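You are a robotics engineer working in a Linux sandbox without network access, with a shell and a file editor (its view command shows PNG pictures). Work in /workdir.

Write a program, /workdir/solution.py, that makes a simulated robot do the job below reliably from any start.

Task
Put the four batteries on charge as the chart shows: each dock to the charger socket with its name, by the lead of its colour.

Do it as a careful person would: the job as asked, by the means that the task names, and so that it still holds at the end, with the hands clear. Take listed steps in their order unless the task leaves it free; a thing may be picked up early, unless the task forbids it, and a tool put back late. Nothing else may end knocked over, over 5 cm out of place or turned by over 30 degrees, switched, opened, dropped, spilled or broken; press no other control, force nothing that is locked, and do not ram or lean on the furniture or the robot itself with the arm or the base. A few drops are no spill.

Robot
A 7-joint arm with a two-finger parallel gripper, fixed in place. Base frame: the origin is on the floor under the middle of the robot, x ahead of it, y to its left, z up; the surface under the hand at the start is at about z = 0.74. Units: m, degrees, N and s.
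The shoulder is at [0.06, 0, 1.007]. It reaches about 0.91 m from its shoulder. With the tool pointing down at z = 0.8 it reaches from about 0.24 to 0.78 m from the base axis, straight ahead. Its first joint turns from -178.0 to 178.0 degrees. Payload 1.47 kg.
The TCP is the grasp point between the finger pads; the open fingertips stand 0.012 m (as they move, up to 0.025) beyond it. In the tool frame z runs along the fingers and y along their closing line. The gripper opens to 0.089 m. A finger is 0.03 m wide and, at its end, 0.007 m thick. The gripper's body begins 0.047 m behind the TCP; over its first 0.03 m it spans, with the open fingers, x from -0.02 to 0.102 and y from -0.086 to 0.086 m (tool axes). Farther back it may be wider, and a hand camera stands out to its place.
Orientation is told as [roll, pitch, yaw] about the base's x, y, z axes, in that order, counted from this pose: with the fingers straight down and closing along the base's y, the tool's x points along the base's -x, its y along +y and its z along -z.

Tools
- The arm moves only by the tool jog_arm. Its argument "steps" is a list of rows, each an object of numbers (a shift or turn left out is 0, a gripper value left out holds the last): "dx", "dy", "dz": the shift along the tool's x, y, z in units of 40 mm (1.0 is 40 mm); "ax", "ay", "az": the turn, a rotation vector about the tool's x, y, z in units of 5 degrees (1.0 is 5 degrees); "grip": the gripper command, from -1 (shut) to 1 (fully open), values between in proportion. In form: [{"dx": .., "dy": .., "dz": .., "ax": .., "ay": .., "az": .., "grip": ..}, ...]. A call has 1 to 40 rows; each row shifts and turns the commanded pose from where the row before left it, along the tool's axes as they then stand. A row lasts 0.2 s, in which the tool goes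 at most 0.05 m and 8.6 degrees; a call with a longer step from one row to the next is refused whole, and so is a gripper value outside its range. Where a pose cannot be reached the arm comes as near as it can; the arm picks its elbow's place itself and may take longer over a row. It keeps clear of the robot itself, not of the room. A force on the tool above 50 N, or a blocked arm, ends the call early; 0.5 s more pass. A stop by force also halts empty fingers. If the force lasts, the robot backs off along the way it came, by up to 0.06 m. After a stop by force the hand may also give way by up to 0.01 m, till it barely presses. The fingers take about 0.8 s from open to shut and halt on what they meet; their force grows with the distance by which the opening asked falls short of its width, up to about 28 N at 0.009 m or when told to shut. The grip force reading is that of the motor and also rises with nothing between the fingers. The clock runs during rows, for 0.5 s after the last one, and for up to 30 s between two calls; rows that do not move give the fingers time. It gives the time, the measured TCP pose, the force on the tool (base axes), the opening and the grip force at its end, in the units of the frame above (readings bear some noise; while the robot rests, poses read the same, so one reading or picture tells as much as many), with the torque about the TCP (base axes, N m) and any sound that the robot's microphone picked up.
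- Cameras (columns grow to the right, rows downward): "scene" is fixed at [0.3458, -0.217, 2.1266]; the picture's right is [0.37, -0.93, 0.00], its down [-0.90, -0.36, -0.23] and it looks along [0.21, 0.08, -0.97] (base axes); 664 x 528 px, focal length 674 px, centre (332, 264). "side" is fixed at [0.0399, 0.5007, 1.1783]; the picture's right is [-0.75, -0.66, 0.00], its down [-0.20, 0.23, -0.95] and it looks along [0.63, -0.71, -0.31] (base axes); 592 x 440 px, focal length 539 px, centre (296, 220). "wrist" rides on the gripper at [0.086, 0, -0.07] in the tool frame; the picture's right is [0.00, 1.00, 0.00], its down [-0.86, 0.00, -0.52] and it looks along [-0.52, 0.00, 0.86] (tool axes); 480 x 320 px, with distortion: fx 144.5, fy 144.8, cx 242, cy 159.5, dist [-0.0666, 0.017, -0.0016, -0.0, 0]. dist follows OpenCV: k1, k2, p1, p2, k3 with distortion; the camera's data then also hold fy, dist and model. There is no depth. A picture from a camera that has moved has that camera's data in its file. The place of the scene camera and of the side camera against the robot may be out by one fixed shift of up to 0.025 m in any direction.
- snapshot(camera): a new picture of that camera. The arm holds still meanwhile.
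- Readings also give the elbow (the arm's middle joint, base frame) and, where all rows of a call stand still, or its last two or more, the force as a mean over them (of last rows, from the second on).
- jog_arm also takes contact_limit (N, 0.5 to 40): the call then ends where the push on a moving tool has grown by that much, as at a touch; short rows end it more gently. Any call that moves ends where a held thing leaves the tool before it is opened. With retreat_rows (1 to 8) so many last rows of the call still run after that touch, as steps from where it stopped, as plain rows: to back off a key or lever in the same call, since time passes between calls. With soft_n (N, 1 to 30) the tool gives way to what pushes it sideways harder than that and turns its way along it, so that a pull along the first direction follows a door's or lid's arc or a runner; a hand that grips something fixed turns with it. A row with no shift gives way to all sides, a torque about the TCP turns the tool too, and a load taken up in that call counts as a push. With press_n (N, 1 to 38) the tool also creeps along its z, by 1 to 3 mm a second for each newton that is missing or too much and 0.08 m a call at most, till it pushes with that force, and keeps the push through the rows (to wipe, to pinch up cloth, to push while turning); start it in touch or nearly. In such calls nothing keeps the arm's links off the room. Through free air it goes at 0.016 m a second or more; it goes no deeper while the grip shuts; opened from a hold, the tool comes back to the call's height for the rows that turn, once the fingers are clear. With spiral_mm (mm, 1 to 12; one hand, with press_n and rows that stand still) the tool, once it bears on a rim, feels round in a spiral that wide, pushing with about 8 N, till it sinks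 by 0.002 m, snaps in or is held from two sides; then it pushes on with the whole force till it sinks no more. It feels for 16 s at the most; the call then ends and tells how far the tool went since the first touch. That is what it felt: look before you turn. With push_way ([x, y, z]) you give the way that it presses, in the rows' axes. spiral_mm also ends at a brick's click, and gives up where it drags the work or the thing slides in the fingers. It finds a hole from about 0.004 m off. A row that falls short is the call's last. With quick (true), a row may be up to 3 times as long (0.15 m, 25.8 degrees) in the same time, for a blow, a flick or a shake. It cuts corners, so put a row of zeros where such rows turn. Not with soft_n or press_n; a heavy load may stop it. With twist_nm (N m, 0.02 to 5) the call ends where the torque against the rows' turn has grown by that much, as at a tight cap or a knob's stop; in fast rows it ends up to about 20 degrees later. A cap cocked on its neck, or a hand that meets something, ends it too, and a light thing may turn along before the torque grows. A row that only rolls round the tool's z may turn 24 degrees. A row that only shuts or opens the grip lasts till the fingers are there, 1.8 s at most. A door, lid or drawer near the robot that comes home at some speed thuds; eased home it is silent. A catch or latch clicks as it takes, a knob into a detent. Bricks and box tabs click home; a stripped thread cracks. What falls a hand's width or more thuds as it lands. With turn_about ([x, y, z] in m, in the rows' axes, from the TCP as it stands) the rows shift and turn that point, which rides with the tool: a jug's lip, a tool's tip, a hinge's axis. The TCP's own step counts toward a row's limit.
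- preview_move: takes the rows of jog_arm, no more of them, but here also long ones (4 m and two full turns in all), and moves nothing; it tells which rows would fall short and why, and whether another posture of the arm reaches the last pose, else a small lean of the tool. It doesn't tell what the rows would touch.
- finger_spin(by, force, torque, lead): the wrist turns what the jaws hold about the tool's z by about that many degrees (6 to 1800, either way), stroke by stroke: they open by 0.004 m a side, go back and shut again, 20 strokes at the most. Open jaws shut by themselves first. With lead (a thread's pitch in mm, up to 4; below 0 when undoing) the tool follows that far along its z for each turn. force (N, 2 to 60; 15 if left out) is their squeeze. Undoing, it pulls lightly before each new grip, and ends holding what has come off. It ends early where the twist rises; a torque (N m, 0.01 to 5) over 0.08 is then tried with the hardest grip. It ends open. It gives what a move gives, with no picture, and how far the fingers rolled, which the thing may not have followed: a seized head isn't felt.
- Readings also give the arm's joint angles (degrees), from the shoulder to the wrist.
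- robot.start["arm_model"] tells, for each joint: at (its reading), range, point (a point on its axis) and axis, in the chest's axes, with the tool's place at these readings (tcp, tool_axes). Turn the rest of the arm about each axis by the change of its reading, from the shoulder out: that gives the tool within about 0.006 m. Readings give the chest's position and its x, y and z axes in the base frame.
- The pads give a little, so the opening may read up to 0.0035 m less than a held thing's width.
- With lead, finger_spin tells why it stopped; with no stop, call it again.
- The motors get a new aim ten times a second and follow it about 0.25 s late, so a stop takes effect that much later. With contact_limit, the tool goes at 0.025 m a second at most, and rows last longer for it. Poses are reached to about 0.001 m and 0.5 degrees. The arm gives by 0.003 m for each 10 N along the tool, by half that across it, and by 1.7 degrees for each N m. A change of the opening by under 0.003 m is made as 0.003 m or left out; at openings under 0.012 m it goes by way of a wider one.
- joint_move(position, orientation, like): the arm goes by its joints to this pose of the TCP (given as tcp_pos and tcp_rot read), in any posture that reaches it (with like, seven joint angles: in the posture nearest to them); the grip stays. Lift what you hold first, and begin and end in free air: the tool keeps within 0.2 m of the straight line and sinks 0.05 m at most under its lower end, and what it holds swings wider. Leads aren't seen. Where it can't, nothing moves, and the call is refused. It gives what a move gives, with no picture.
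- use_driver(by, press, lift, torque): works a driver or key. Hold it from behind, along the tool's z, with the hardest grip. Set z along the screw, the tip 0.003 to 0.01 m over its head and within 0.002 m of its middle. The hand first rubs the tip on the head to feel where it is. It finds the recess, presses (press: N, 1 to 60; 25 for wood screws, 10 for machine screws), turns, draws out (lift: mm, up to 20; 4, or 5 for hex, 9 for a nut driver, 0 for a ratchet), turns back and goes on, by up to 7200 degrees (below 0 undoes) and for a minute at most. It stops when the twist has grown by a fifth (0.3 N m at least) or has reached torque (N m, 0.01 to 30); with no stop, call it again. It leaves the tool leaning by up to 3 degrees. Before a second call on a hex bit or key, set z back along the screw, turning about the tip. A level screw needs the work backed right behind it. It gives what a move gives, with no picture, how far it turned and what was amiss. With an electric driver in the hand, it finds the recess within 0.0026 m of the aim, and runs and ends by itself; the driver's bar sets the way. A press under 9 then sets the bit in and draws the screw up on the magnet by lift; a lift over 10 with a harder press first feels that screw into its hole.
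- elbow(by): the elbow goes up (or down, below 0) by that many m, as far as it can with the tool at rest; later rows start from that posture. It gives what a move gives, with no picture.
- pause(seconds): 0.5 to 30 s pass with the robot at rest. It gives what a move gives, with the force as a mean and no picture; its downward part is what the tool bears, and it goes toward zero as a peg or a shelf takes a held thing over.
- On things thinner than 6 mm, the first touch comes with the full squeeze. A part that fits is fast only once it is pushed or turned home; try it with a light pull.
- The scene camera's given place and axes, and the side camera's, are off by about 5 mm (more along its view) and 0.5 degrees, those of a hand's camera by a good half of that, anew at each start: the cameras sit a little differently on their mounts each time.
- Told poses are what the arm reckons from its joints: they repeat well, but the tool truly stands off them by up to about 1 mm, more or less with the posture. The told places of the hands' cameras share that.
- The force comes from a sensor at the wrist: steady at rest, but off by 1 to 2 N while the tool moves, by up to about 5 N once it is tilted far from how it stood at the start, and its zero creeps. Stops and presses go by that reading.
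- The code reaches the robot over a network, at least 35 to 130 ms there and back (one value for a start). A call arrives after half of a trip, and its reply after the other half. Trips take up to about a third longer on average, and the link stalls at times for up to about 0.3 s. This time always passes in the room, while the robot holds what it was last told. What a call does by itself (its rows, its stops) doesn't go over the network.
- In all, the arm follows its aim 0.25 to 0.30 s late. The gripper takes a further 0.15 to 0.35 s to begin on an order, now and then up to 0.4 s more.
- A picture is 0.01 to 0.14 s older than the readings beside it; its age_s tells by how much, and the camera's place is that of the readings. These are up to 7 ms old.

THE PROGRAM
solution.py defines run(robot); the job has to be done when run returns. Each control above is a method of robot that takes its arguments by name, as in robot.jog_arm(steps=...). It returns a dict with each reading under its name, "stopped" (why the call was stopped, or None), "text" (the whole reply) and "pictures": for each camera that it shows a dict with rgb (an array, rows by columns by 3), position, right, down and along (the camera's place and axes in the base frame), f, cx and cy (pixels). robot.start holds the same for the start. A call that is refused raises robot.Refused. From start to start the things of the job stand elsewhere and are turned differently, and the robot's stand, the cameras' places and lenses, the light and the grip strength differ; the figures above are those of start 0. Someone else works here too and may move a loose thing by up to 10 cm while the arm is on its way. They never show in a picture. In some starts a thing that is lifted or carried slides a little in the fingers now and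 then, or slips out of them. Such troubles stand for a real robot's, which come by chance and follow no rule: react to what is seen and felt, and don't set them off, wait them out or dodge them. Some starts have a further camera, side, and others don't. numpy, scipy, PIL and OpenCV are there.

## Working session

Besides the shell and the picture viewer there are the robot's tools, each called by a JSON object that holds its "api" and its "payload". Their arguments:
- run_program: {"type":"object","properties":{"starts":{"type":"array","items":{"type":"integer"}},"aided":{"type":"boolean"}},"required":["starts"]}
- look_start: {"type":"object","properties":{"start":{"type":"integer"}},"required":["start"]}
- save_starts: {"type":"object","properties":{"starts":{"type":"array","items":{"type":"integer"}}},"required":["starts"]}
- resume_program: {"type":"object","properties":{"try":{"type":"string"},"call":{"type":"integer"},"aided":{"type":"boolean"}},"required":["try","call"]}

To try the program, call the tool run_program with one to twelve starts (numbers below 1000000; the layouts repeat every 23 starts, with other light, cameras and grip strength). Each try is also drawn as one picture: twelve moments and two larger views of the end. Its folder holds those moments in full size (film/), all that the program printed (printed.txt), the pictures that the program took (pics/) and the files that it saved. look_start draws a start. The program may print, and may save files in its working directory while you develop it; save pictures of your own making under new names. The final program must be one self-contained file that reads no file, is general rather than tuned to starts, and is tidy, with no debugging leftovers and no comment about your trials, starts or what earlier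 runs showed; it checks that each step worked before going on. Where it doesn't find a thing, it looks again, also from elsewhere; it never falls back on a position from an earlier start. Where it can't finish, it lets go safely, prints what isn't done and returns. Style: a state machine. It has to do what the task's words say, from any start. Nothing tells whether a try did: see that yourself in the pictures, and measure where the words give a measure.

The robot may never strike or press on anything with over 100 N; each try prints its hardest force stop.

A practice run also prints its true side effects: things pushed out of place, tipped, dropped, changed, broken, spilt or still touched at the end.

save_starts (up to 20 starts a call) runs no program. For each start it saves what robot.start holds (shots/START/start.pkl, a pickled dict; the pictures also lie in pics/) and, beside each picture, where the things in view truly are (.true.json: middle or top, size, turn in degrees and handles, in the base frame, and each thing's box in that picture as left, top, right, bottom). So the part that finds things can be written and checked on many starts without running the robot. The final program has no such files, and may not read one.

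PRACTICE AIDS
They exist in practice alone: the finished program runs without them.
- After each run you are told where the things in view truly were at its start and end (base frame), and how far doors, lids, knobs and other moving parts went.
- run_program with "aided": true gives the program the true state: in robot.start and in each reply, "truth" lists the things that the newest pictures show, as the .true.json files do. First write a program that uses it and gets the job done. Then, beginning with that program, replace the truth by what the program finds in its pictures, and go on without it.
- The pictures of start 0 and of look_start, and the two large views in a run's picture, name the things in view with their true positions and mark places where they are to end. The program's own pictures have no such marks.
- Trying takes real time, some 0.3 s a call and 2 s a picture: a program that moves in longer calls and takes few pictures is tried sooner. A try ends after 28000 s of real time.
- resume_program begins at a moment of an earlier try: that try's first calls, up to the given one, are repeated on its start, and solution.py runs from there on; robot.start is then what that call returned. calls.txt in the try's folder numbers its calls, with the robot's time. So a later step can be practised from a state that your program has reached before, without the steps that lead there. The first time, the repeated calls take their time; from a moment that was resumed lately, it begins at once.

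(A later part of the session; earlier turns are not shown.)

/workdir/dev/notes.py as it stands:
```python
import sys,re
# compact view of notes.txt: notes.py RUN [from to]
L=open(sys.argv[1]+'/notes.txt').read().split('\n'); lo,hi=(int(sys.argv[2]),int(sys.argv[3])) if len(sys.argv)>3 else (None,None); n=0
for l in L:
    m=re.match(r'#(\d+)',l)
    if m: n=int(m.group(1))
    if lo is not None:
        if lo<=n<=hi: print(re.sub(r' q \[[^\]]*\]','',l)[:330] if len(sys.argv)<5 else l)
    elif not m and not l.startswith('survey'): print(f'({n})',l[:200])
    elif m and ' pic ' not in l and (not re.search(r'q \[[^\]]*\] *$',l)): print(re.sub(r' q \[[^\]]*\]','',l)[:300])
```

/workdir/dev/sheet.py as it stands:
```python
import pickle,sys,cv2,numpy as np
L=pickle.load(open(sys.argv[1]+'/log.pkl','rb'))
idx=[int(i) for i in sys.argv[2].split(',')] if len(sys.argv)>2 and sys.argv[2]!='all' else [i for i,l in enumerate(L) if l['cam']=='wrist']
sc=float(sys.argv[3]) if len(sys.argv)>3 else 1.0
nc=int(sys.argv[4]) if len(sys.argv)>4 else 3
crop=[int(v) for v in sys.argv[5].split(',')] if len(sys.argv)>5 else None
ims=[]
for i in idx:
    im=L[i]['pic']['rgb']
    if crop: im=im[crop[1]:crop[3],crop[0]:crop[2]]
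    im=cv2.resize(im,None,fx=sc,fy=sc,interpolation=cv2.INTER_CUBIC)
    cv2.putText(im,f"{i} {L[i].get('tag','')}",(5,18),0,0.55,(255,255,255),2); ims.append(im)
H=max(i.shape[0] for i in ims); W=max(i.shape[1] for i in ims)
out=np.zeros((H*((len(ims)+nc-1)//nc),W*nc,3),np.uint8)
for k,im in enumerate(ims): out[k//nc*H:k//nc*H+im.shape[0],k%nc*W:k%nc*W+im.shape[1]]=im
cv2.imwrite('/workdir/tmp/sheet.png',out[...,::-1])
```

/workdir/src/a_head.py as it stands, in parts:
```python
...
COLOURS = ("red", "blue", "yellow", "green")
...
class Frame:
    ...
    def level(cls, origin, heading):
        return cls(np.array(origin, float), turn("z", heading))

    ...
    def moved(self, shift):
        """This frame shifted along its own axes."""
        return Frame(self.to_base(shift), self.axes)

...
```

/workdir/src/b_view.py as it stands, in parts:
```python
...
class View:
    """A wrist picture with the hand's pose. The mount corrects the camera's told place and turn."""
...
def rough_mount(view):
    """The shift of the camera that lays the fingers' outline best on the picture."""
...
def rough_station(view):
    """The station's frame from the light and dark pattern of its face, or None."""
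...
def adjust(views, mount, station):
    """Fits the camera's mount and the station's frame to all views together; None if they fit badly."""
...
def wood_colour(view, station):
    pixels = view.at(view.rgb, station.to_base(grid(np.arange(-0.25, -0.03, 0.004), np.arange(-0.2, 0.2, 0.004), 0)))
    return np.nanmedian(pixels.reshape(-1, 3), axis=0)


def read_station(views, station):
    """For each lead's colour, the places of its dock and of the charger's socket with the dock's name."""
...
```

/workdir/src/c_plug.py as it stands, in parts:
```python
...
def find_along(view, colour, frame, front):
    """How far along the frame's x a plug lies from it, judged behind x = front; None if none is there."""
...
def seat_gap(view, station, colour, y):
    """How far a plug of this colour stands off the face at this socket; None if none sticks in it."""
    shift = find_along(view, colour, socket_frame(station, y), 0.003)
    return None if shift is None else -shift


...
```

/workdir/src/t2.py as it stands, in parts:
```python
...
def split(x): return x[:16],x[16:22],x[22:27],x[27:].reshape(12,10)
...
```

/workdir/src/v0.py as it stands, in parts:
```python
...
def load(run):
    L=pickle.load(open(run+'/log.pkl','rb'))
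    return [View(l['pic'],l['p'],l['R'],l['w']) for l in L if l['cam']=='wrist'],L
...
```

View /workdir/tmp/sheet.png

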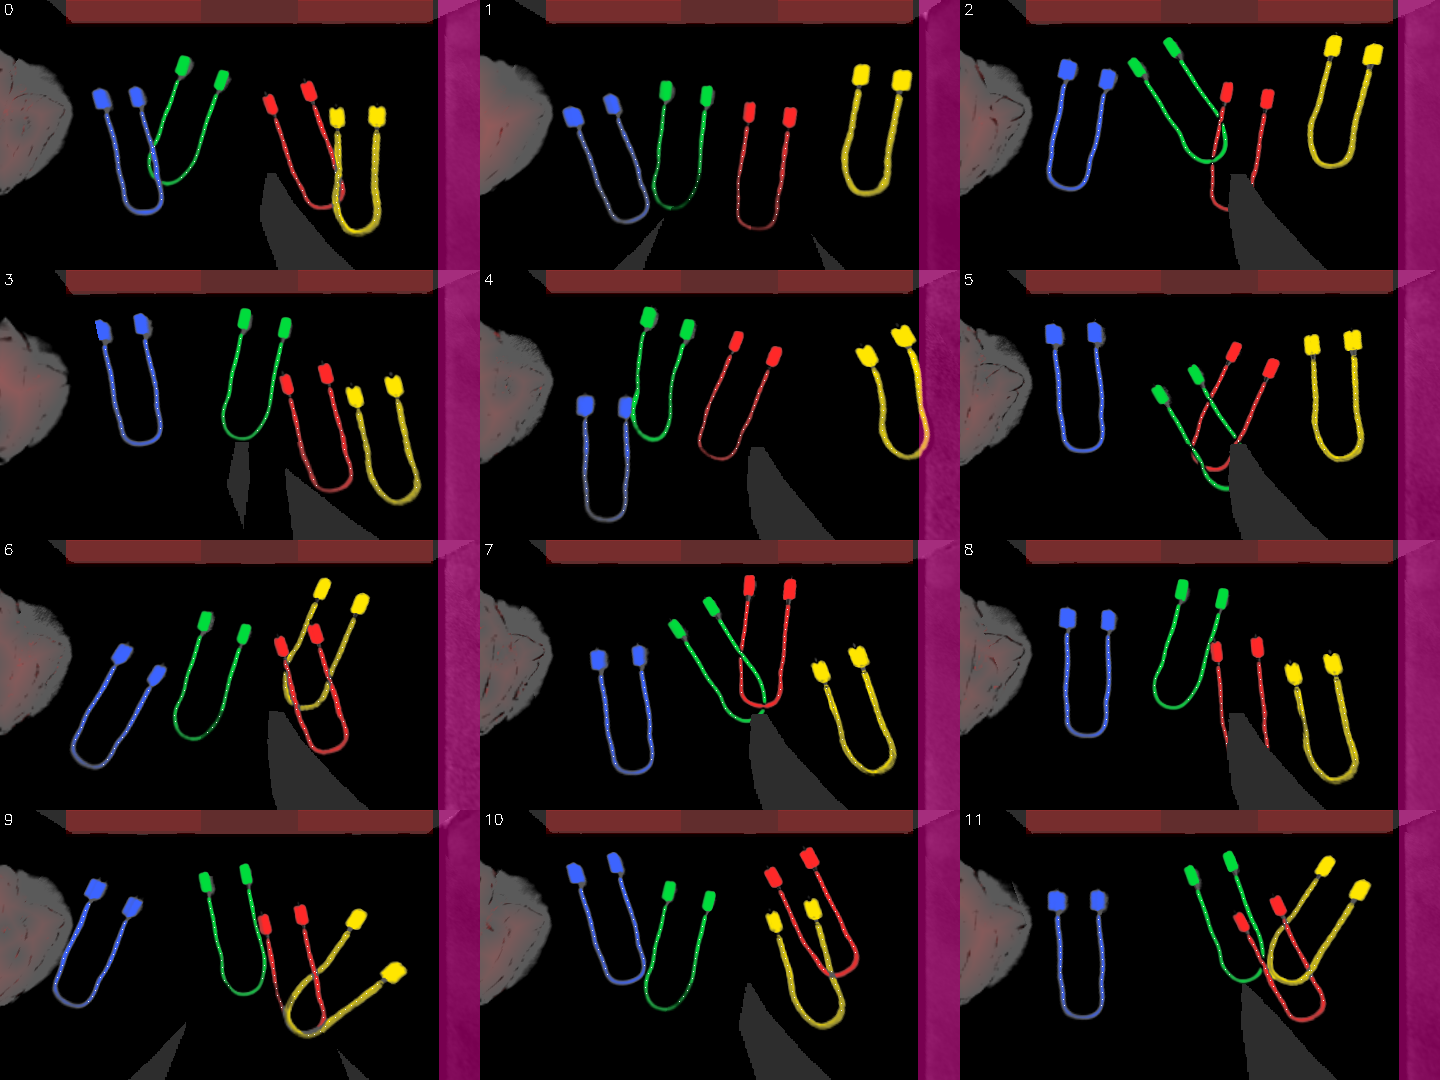

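```bash
cd /workdir; python3 - <<'EOF'
import pickle,numpy as np
s=pickle.load(open('shots/0/start.pkl','rb'))
print([k for k in s])
for j in s['arm_model']['joints'] if 'joints' in s['arm_model'] else s['arm_model'].items(): print(j)
for k in range(23):
    s=pickle.load(open(f'shots/{k}/start.pkl','rb')); print(k,s['tcp_pos'],s['tcp_rot'],[int(q) for q in s['joint angles']],list(s['pictures']))
EOF
python3 dev/notes.py runs/007_start0 1 45 q | cut -c1-260
```

```text
['stopped', 'text', 'time', 'tcp_pos', 'tcp_rot', 'contact_force', 'torque', 'width', 'finger_force', 'joint angles', 'elbow', 'chest position', 'chest axes', 'pictures', 'arm_model']
('at', [79.1, -53.97, -43.36, 123.87, -34.21, 99.27, -136.11])
('range', [[-175.0, 175.0], [-116.0, 118.0], [-175.0, 175.0], [-3.0, 181.0], [-175.0, 175.0], [-95.0, 178.0], [-175.0, 175.0]])
('point', [[0.06, 0.0, 0.0], [0.06, 0.0, 0.0], [0.0152, -0.2327, 0.1724], [0.0549, -0.2174, 0.2032], [0.3215, -0.0219, 0.3214], [0.3215, -0.0219, 0.3214], [0.3763, 0.0307, 0.2243]])
('axis', [[0.0, 0.0, 1.0], [-0.982, 0.189, 0.0], [-0.1529, -0.7941, 0.5883], [-0.6375, 0.5341, 0.5553], [0.7122, 0.6834, 0.1604], [-0.6924, 0.7215, 0.0004], [-0.0008, -0.0002, -1.0]])
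('slides', [False, False, False, False, False, False, False])
('tcp', [0.3762, 0.0307, 0.0745])
('tool_axes', [[-1.0, 0.0011, 0.0008], [0.0011, 1.0, -0.0002], [-0.0008, -0.0002, -1.0]])
0 [0.3763, 0.031, 1.0814] [0.0, 0.0, 0.0] [79, -54, -43, 123, -34, 99, -136] ['scene', 'wrist', 'side']
1 [0.2634, -0.1824, 1.0943] [0.0, 0.0, 0.1] [-47, -39, 3, 130, 2, 89, 135] ['scene', 'wrist', 'side']
2 [0.4454, 0.2756, 1.0195] [0.0, 0.0, 0.1] [35, 0, 0, 109, 0, 71, -144] ['scene', 'wrist', 'side']
3 [0.3525, -0.3001, 1.1162] [0.0, 0.0, 0.0] [-19, -11, -22, 103, -4, 87, 138] ['scene', 'wrist', 'side']
4 [0.442, 0.2995, 1.0261] [0.0, 0.0, 0.0] [35, 1, 2, 105, 0, 73, -141] ['scene', 'wrist', 'side']
5 [0.3877, -0.1227, 1.0838] [0.0, 0.0, 0.0] [-92, -45, 46, 119, 31, 94, 127] ['scene', 'wrist', 'side']
6 [0.376, -0.1099, 1.0685] [0.0, 0.1, 0.0] [-83, -44, 43, 124, 28, 90, 130] ['scene', 'wrist', 'side']
7 [0.4525, -0.1396, 1.1106] [0.0, 0.0, 0.1] [-46, -12, 23, 105, 4, 86, 156] ['scene', 'wrist', 'side']
8 [0.4191, 0.1304, 1.0229] [0.0, 0.0, 0.0] [91, -39, -55, 124, -31, 81, -131] ['scene', 'wrist', 'side']
9 [0.3787, -0.1069, 1.0665] [0.0, 0.0, 0.2] [-103, -61, 48, 122, 42, 103, 116] ['scene', 'wrist', 'side']
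10 [0.3749, 0.2729, 1.0723] [0.1, -0.1, 0.1] [44, -12, -3, 112, 0, 79, -138] ['scene', 'wrist', 'side']
11 [0.2671, -0.2871, 1.107] [-0.3, -0.2, 0.1] [-53, -23, 0, 117, 0, 86, 126] ['scene', 'wrist', 'side']
12 [0.4412, 0.1402, 1.0168] [0.0, 0.0, 0.0] [88, -28, -56, 122, -24, 76, -138] ['scene', 'wrist', 'side']
13 [0.4474, -0.0849, 1.0462] [0.0, 0.1, 0.0] [-32, -16, 17, 120, 5, 76, 163] ['scene', 'wrist', 'side']
14 [0.4211, -0.0246, 1.1086] [0.3, 0.1, 0.0] [-88, -50, 49, 112, 37, 103, 137] ['scene', 'wrist', 'side']
15 [0.377, 0.1055, 1.1253] [0.0, -0.1, 0.1] [71, -35, -35, 115, -19, 94, -139] ['scene', 'wrist', 'side']
16 [0.4973, 0.0707, 1.0257] [0.0, 0.0, 0.0] [95, -31, -70, 113, -29, 79, -146] ['scene', 'wrist', 'side']
17 [0.4168, 0.1891, 1.0602] [-0.1, -0.1, 0.1] [69, -18, -35, 116, -11, 78, -142] ['scene', 'wrist', 'side']
18 [0.2242, -0.229, 1.108] [0.0, 0.0, 0.0] [-54, -37, 0, 126, 0, 90, 125] ['scene', 'wrist', 'side']
19 [0.3729, 0.1631, 1.0491] [-0.1, 0.0, 0.0] [63, -28, -28, 126, -13, 79, -139] ['scene', 'wrist', 'side']
20 [0.1893, -0.2587, 1.0602] [0.0, -0.1, 0.0] [-62, -37, -1, 134, 0, 83, 117] ['scene', 'wrist', 'side']
21 [0.3831, 0.0803, 1.0874] [0.0, 0.0, 0.0] [81, -45, -43, 121, -29, 94, -134] ['scene', 'wrist', 'side']
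22 [0.1949, -0.2545, 1.099] [0.0, 0.0, 0.1] [-61, -36, 0, 127, 0, 89, 118] ['scene', 'wrist', 'side']
#1 move t3 [0.4199 0.031 1.03] [-0.2 0 -89.9] F [-0.1 -0.4 0.1] w 0.0888 0.1 q [60 -33 -43 127 -22 79 -63] 
#2 move t6 [0.4998 -0.0011 0.9594] [-0.1 25 179.9] F [0 -0.8 -0.8] w 0.0888 0.1 q [32 -23 -33 147 -25 29 18] 
#3 settle t8 [0.4997 0.0003 0.9601] [-0.2 24.8 -179.8] F [0.4 -0.9 -0.8] w 0.0888 0 q [0 -20 0 147 0 27 0] 
#4 pic 0 look<look<find_station
#5 move t10 [0.5743 -0.0925 0.8702] [0.1 22.2 179.7] F [0.2 -0.8 -0.7] w 0.0888 0 q [-1 7 -8 134 15 17 -23] 
#6 pic 1 look<look<find_station
#7 jaws t12 [0.5739 -0.0929 0.8698] [0.2 22.3 179.7] F [0 -0.5 -0.7] w 0.03 0.1 q [-1 7 -8 134 15 17 -23] 
#8 move t14 [0.5898 -0.2115 0.811] [-0.2 20.1 -179.9] F [0.3 -0.5 -0.9] w 0.03 0.1 q [-17 22 -4 121 29 19 -47] 
#9 pic 2 look<look<find_station
#10 move t16 [0.5891 -0.0931 0.8096] [0.2 19.8 180] F [0 -0.6 -0.9] w 0.03 0.1 q [-1 18 -7 130 22 13 -28] 
#11 pic 3 look<look<find_station
#12 move t18 [0.5884 0.0278 0.81] [0 20.2 180] F [0.1 -0.5 0] w 0.03 0.1 q [19 17 -14 133 12 10 -5] 
#13 pic 4 look<look<find_station
station [0.7153 -0.09076 0.7396] -0.1735 {red:[0.217 0.06] blue:[0.129 -0.02] yellow:[-0.129 0.02] green:[-0.217 -0.06]}
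#14 move t20 [0.5267 -0.0883 0.9096] [0.2 16.9 -180] F [0 -0.4 -1] w 0.03 0 q [12 -4 -24 137 2 30 -13] 
#15 pic 5 look<look<survey
survey {red:[[-0.1074 -0.08702 21.36 0.9751] [-0.1265 -0.03096 20.64 0.9666]] blue:[[-0.1184 0.2167 15.98 0.8586] [-0.1156 0.1647 14.13 0.8107]] yellow:[[-0.1463 -0.1287 5.173 0.9848] [-0.1443 -0.1867 -0.7754 0.9808]] green:[[-0.09101 0.0414 -18.94 1.031] [-0.
#16 move t24 [0.5346 0.0734 0.8252] [0.1 19.9 179.6] F [0 -0.7 -0.8] w 0.03 0.1 q [22 7 -13 142 -8 10 18] 
#17 pic 6 look<look<grasp
grasp blue [0.5999 0.07324 0.7461] 14.97 1.063 -6.75 0.028 0
#18 jaws t25 [0.5346 0.0734 0.8251] [0.1 19.9 179.6] F [0 -0.6 -0.8] w 0.0273 0 q [22 7 -13 142 -8 10 18] 
#19 move t26 [0.5878 0.0701 0.7913] [-0.4 19.9 -165.1] F [0.2 -0.6 -0.8] w 0.0273 0 q [4 20 3 132 11 8 -18] 
#20 move t28 [0.5874 0.0704 0.7703] [0.1 20 -164.9] F [-0.2 -0.5 -0.5] w 0.0273 0.1 q [5 23 3 131 11 5 -18] 
#21 jaws t29 [0.5874 0.0704 0.7703] [0.1 20 -164.9] F [-0.2 -0.5 -0.5] w 0.0132 27.5 q [5 23 3 131 11 5 -18] 
#22 pic 7 look<look<grasp
#23 move t41 [0.6674 -0.1111 0.7988] [-0.2 20.3 179.6] F [0.1 -0.7 -1] w 0.0132 28.3 q [-6 30 -4 111 17 18 -25] 
#24 pic 8 look<look<carry
#25 move t42 [0.6757 -0.1101 0.7985] [0 19.8 179.7] F [0.2 -0.4 -0.8] w 0.0129 27.5 q [-5 32 -4 109 16 19 -23] 
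#26 press t50 [0.6903 -0.1104 0.8029] [0.2 12.1 179.7] F [-0.5 -0.4 -0.9] w 0.0129 27.3 q [-2 36 -8 97 12 34 -18] stopped in row 10: it sank and bears again, or is held from two sides; the commanded pose is now the measured one the tool went since the first to
#27 pic 9 look<look<insert
#28 move t52 [0.6898 -0.1102 0.8026] [0.3 13.2 179.7] F [1.2 -0.5 -1.9] w 0.0129 28.1 q [-2 36 -8 99 12 32 -18] stopped in row 1: the force on the tool changed by as much as was asked; the commanded pose now lies on the row's line, as far along as the tool got
#29 move t53 [0.6901 -0.1103 0.803] [0.2 12.4 179.8] F [-0.1 -0.3 -0.3] w 0.0129 28.3 q [-2 36 -8 98 12 33 -18] stopped in row 1: the force on the tool changed by as much as was asked; the commanded pose now lies on the row's line, as far along as the tool got
#30 jaws t54 [0.6892 -0.1109 0.803] [0.2 12.4 179.8] F [-0.1 -0.4 -0.2] w 0.03 0 q [-2 36 -8 98 12 33 -18] 
#31 move t56 [0.526 -0.0893 0.91] [0.1 16.9 179.8] F [-0.2 -0.4 -0.4] w 0.03 0 q [0 -4 -11 137 4 30 -15] 
#32 pic 10 look<look<survey
survey {red:[[-0.1073 -0.08679 21.19 0.9756] [-0.1267 -0.03064 21.18 0.9708]] blue:[[-0.1113 0.1996 70.85 0.7766]] yellow:[[-0.1462 -0.1286 3.837 0.9928] [-0.1441 -0.1865 -0.1969 0.9734]] green:[[-0.09104 0.04156 -20 1.03] [-0.0697 0.09762 -18.58 0.9633]]}
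#33 move t58 [0.5233 -0.1214 0.8242] [-0.1 19.7 179.8] F [0.2 -0.4 -0.7] w 0.03 0 q [-2 7 -10 141 26 13 -37] 
#34 pic 11 look<look<grasp
grasp red [0.5892 -0.1214 0.7461] 21.77 0.9717 -6.344 0.028 0
#35 jaws t60 [0.5233 -0.1213 0.8243] [-0.1 19.7 179.8] F [0.2 -0.4 -0.6] w 0.0267 0.1 q [-2 7 -10 141 26 12 -37] 
#36 move t62 [0.577 -0.1263 0.7923] [0.2 20 -158.3] F [0 -0.5 -0.6] w 0.0267 0 q [-12 20 -1 126 37 19 -70] 
#37 move t63 [0.5771 -0.1258 0.7697] [0.1 20 -158.4] F [-0.1 -0.4 -0.5] w 0.0267 0 q [-14 24 0 126 40 17 -73] 
#38 jaws t65 [0.5771 -0.1259 0.7697] [0.1 20 -158.3] F [0 -0.5 -0.5] w 0.0129 28.2 q [-14 24 0 126 40 17 -73] 
#39 pic 12 look<look<grasp
#40 move t79 [0.6675 0.1266 0.7992] [-0.4 20 -180] F [0.1 -0.6 -0.5] w 0.0129 28.4 q [31 32 -19 111 15 18 2] 
#41 pic 13 look<look<carry
#42 move t80 [0.6781 0.1266 0.7983] [0.1 20.2 179.7] F [0.6 -0.7 -0.6] w 0.0129 27.6 q [31 34 -19 108 15 19 3] 
#43 press t84 [0.6906 0.1266 0.8006] [0.3 15.7 180] F [-0.7 -0.6 0.1] w 0.0129 27.6 q [29 37 -19 100 14 29 3] stopped in row 10: it sank and bears again, or is held from two sides; the commanded pose is now the measured one the tool went since the first touch:
#44 jaws t86 [0.6906 0.1266 0.8006] [0.3 15.7 180] F [0.1 -0.7 -0.2] w 0.0228 0.2 q [29 37 -19 100 14 29 3] 
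#45 move t87 [0.6159 0.1264 0.8396] [0.1 20 179.9] F [0 -0.9 -0.3] w 0.0228 0.1 q [38 20 -24 123 8 19 9] 
```

```bash
cd /workdir; cat > src/t12.py <<'EOF'
import pickle,time,sys
exec(open('src/a_head.py').read()+open('src/b_view.py').read()+open('src/c_plug.py').read())
np.set_printoptions(precision=2,suppress=True,linewidth=200)
for s in (0,1):
    L=pickle.load(open(f'runs/007_start{s}/log.pkl','rb'))
    V=[View(l['pic'],Frame(l['p'],l['R']),l['w']) for l in L]
    V[3].mount=mount=rough_mount(V[0]); st=rough_station(V[3])
    mount,st=adjust(V[:5],mount,st); wood=wood_colour(V[0],st)
    for v in V: v.mount=mount; v.wood=wood
    W=read_station(V[:5],st)
    for i,(l,v) in enumerate(zip(L,V)):
        tag=l['tag'].split()[1]
        if l['w']<0.015:
            f=Frame.level(v.tool.origin,v.tool.heading).moved([0.013,0,-0.0232])
            r={c:find_along(v,c,f,0.022) for c in COLOURS}
            print(s,i,tag,{c:round(x*1000,1) for c,x in r.items() if x is not None})
        elif i>4 and tag in('survey','insert'):
            r={(c,y):seat_gap(v,st,c,y) for c in COLOURS for y in W[c]}
            print(s,i,tag,'   seats',{f'{c[0]}{y}':round(x*1000,1) for (c,y),x in r.items() if x is not None})
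EOF
OMP_NUM_THREADS=1 python3 src/t12.py | head -70
```

```text
0 5 survey    seats {}
0 7 grasp {}
0 8 carry {}
0 9 insert {}
0 10 survey    seats {'b-0.02': -1.0}
0 12 grasp {}
0 13 carry {}
0 14 insert    seats {'r0.217': 0.2, 'b-0.02': 3.2}
0 15 survey    seats {'r0.217': -2.6, 'b-0.02': -0.6}
0 17 grasp {'red': -0.6}
0 18 carry {}
0 19 insert    seats {'r0.217': -0.4, 'r0.06': -0.0, 'b-0.02': 3.4}
0 20 survey    seats {'r0.217': -2.6, 'r0.06': -3.4, 'b-0.02': -0.6}
0 22 grasp {}
0 23 carry {}
0 24 insert    seats {'r0.217': -0.8, 'r0.06': -0.6, 'b-0.02': 2.8, 'y0.02': -0.2}
0 25 survey    seats {'r0.217': -2.2, 'r0.06': -3.0, 'b-0.02': -0.2, 'y0.02': -3.2}
0 27 grasp {'yellow': -1.8}
0 28 carry {}
0 29 insert    seats {'r0.06': -0.8, 'b-0.02': 2.6, 'y-0.129': -0.2}
0 30 survey    seats {'r0.217': -2.4, 'r0.06': -3.0, 'b-0.02': -0.2, 'y-0.129': -2.4, 'y0.02': -2.8}
0 32 grasp {}
0 33 carry {}
0 34 insert    seats {'b-0.02': 2.0, 'y0.02': -4.2, 'g-0.217': -1.0}
0 35 survey    seats {'r0.217': -2.6, 'r0.06': -3.2, 'b-0.02': -0.2, 'y-0.129': -2.6, 'y0.02': -3.2, 'g-0.217': -2.0}
0 37 grasp {'green': -0.2}
0 38 carry {}
0 39 insert    seats {'r0.06': -0.8, 'b-0.02': 2.8, 'y-0.129': -0.0, 'g-0.217': -0.6, 'g-0.06': -0.4}
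0 40 survey    seats {'r0.217': -2.6, 'r0.06': -2.8, 'b-0.02': 0.6, 'y-0.129': -2.0, 'y0.02': -2.2, 'g-0.217': -1.2, 'g-0.06': -3.2}
0 42 grasp {'blue': 0.0}
0 43 carry {}
0 44 survey    seats {'r0.217': -2.6, 'r0.06': -3.0, 'b-0.02': 1.0, 'y-0.129': -2.4, 'y0.02': -2.4, 'g-0.217': -1.8, 'g-0.06': -3.8}
0 46 grasp {}
0 47 carry {}
0 48 insert {}
0 49 survey    seats {'r0.217': -2.6, 'r0.06': -2.8, 'b-0.02': 1.0, 'y-0.129': -2.2, 'y0.02': -2.4, 'g-0.217': -1.6, 'g-0.06': -3.4}
0 51 grasp {'blue': 1.2}
0 52 carry {}
0 53 survey    seats {'r0.217': -2.4, 'r0.06': -3.0, 'b-0.02': 9.4, 'y-0.129': -2.4, 'y0.02': -2.4, 'g-0.217': -1.6, 'g-0.06': -3.4}
0 56 survey    seats {'r0.06': -5.8, 'y-0.129': -3.2, 'g-0.217': -3.4}
0 58 grasp {}
0 59 carry {}
0 60 survey    seats {'r0.06': -5.0, 'y-0.129': -3.0, 'g-0.217': -3.4}
1 5 survey    seats {}
1 7 grasp {}
1 8 carry {}
1 9 insert {}
1 10 survey    seats {}
1 12 grasp {}
1 13 carry {}
1 14 insert    seats {'r0.217': -1.0}
1 15 survey    seats {'r0.217': -1.6}
1 17 grasp {'red': 0.0}
1 18 carry {}
1 19 insert    seats {'r0.217': -1.8, 'r0.06': -0.8}
1 20 survey    seats {'r0.217': -1.4, 'r0.06': -4.2}
1 22 grasp {}
1 23 carry {}
1 24 insert {}
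1 25 survey    seats {'r0.217': -3.4, 'r0.06': -3.8}
1 27 grasp {}
1 28 carry {}
1 29 insert {}
1 30 survey    seats {'r0.217': -3.4, 'r0.06': -3.8, 'g-0.217': 4.2}
1 32 survey    seats {'r0.217': -4.0, 'r0.06': -4.4, 'g-0.217': 4.0}
1 34 survey    seats {'r0.217': -3.4, 'r0.06': -4.0, 'g-0.217': 4.4}
1 36 survey    seats {'r0.217': -3.6, 'r0.06': -4.0, 'g-0.217': 4.4}
1 38 survey    seats {'r0.217': -4.0, 'r0.06': -4.2, 'g-0.217': 4.0}
1 40 survey    seats {'r0.217': -3.8, 'r0.06': -4.2, 'g-0.217': 4.2}
1 42 survey    seats {'r0.217': -3.4, 'r0.06': -4.0, 'g-0.217': 4.0}
```

```bash
cd /workdir; python3 dev/sheet.py runs/007_start0 7,12,13,22,23,32 4 3 190,110,300,230; cp tmp/sheet.png tmp/s_a.png; python3 dev/sheet.py runs/007_start0 40,39 2.5 1 0,20,480,230
```

```text
(no output)
```

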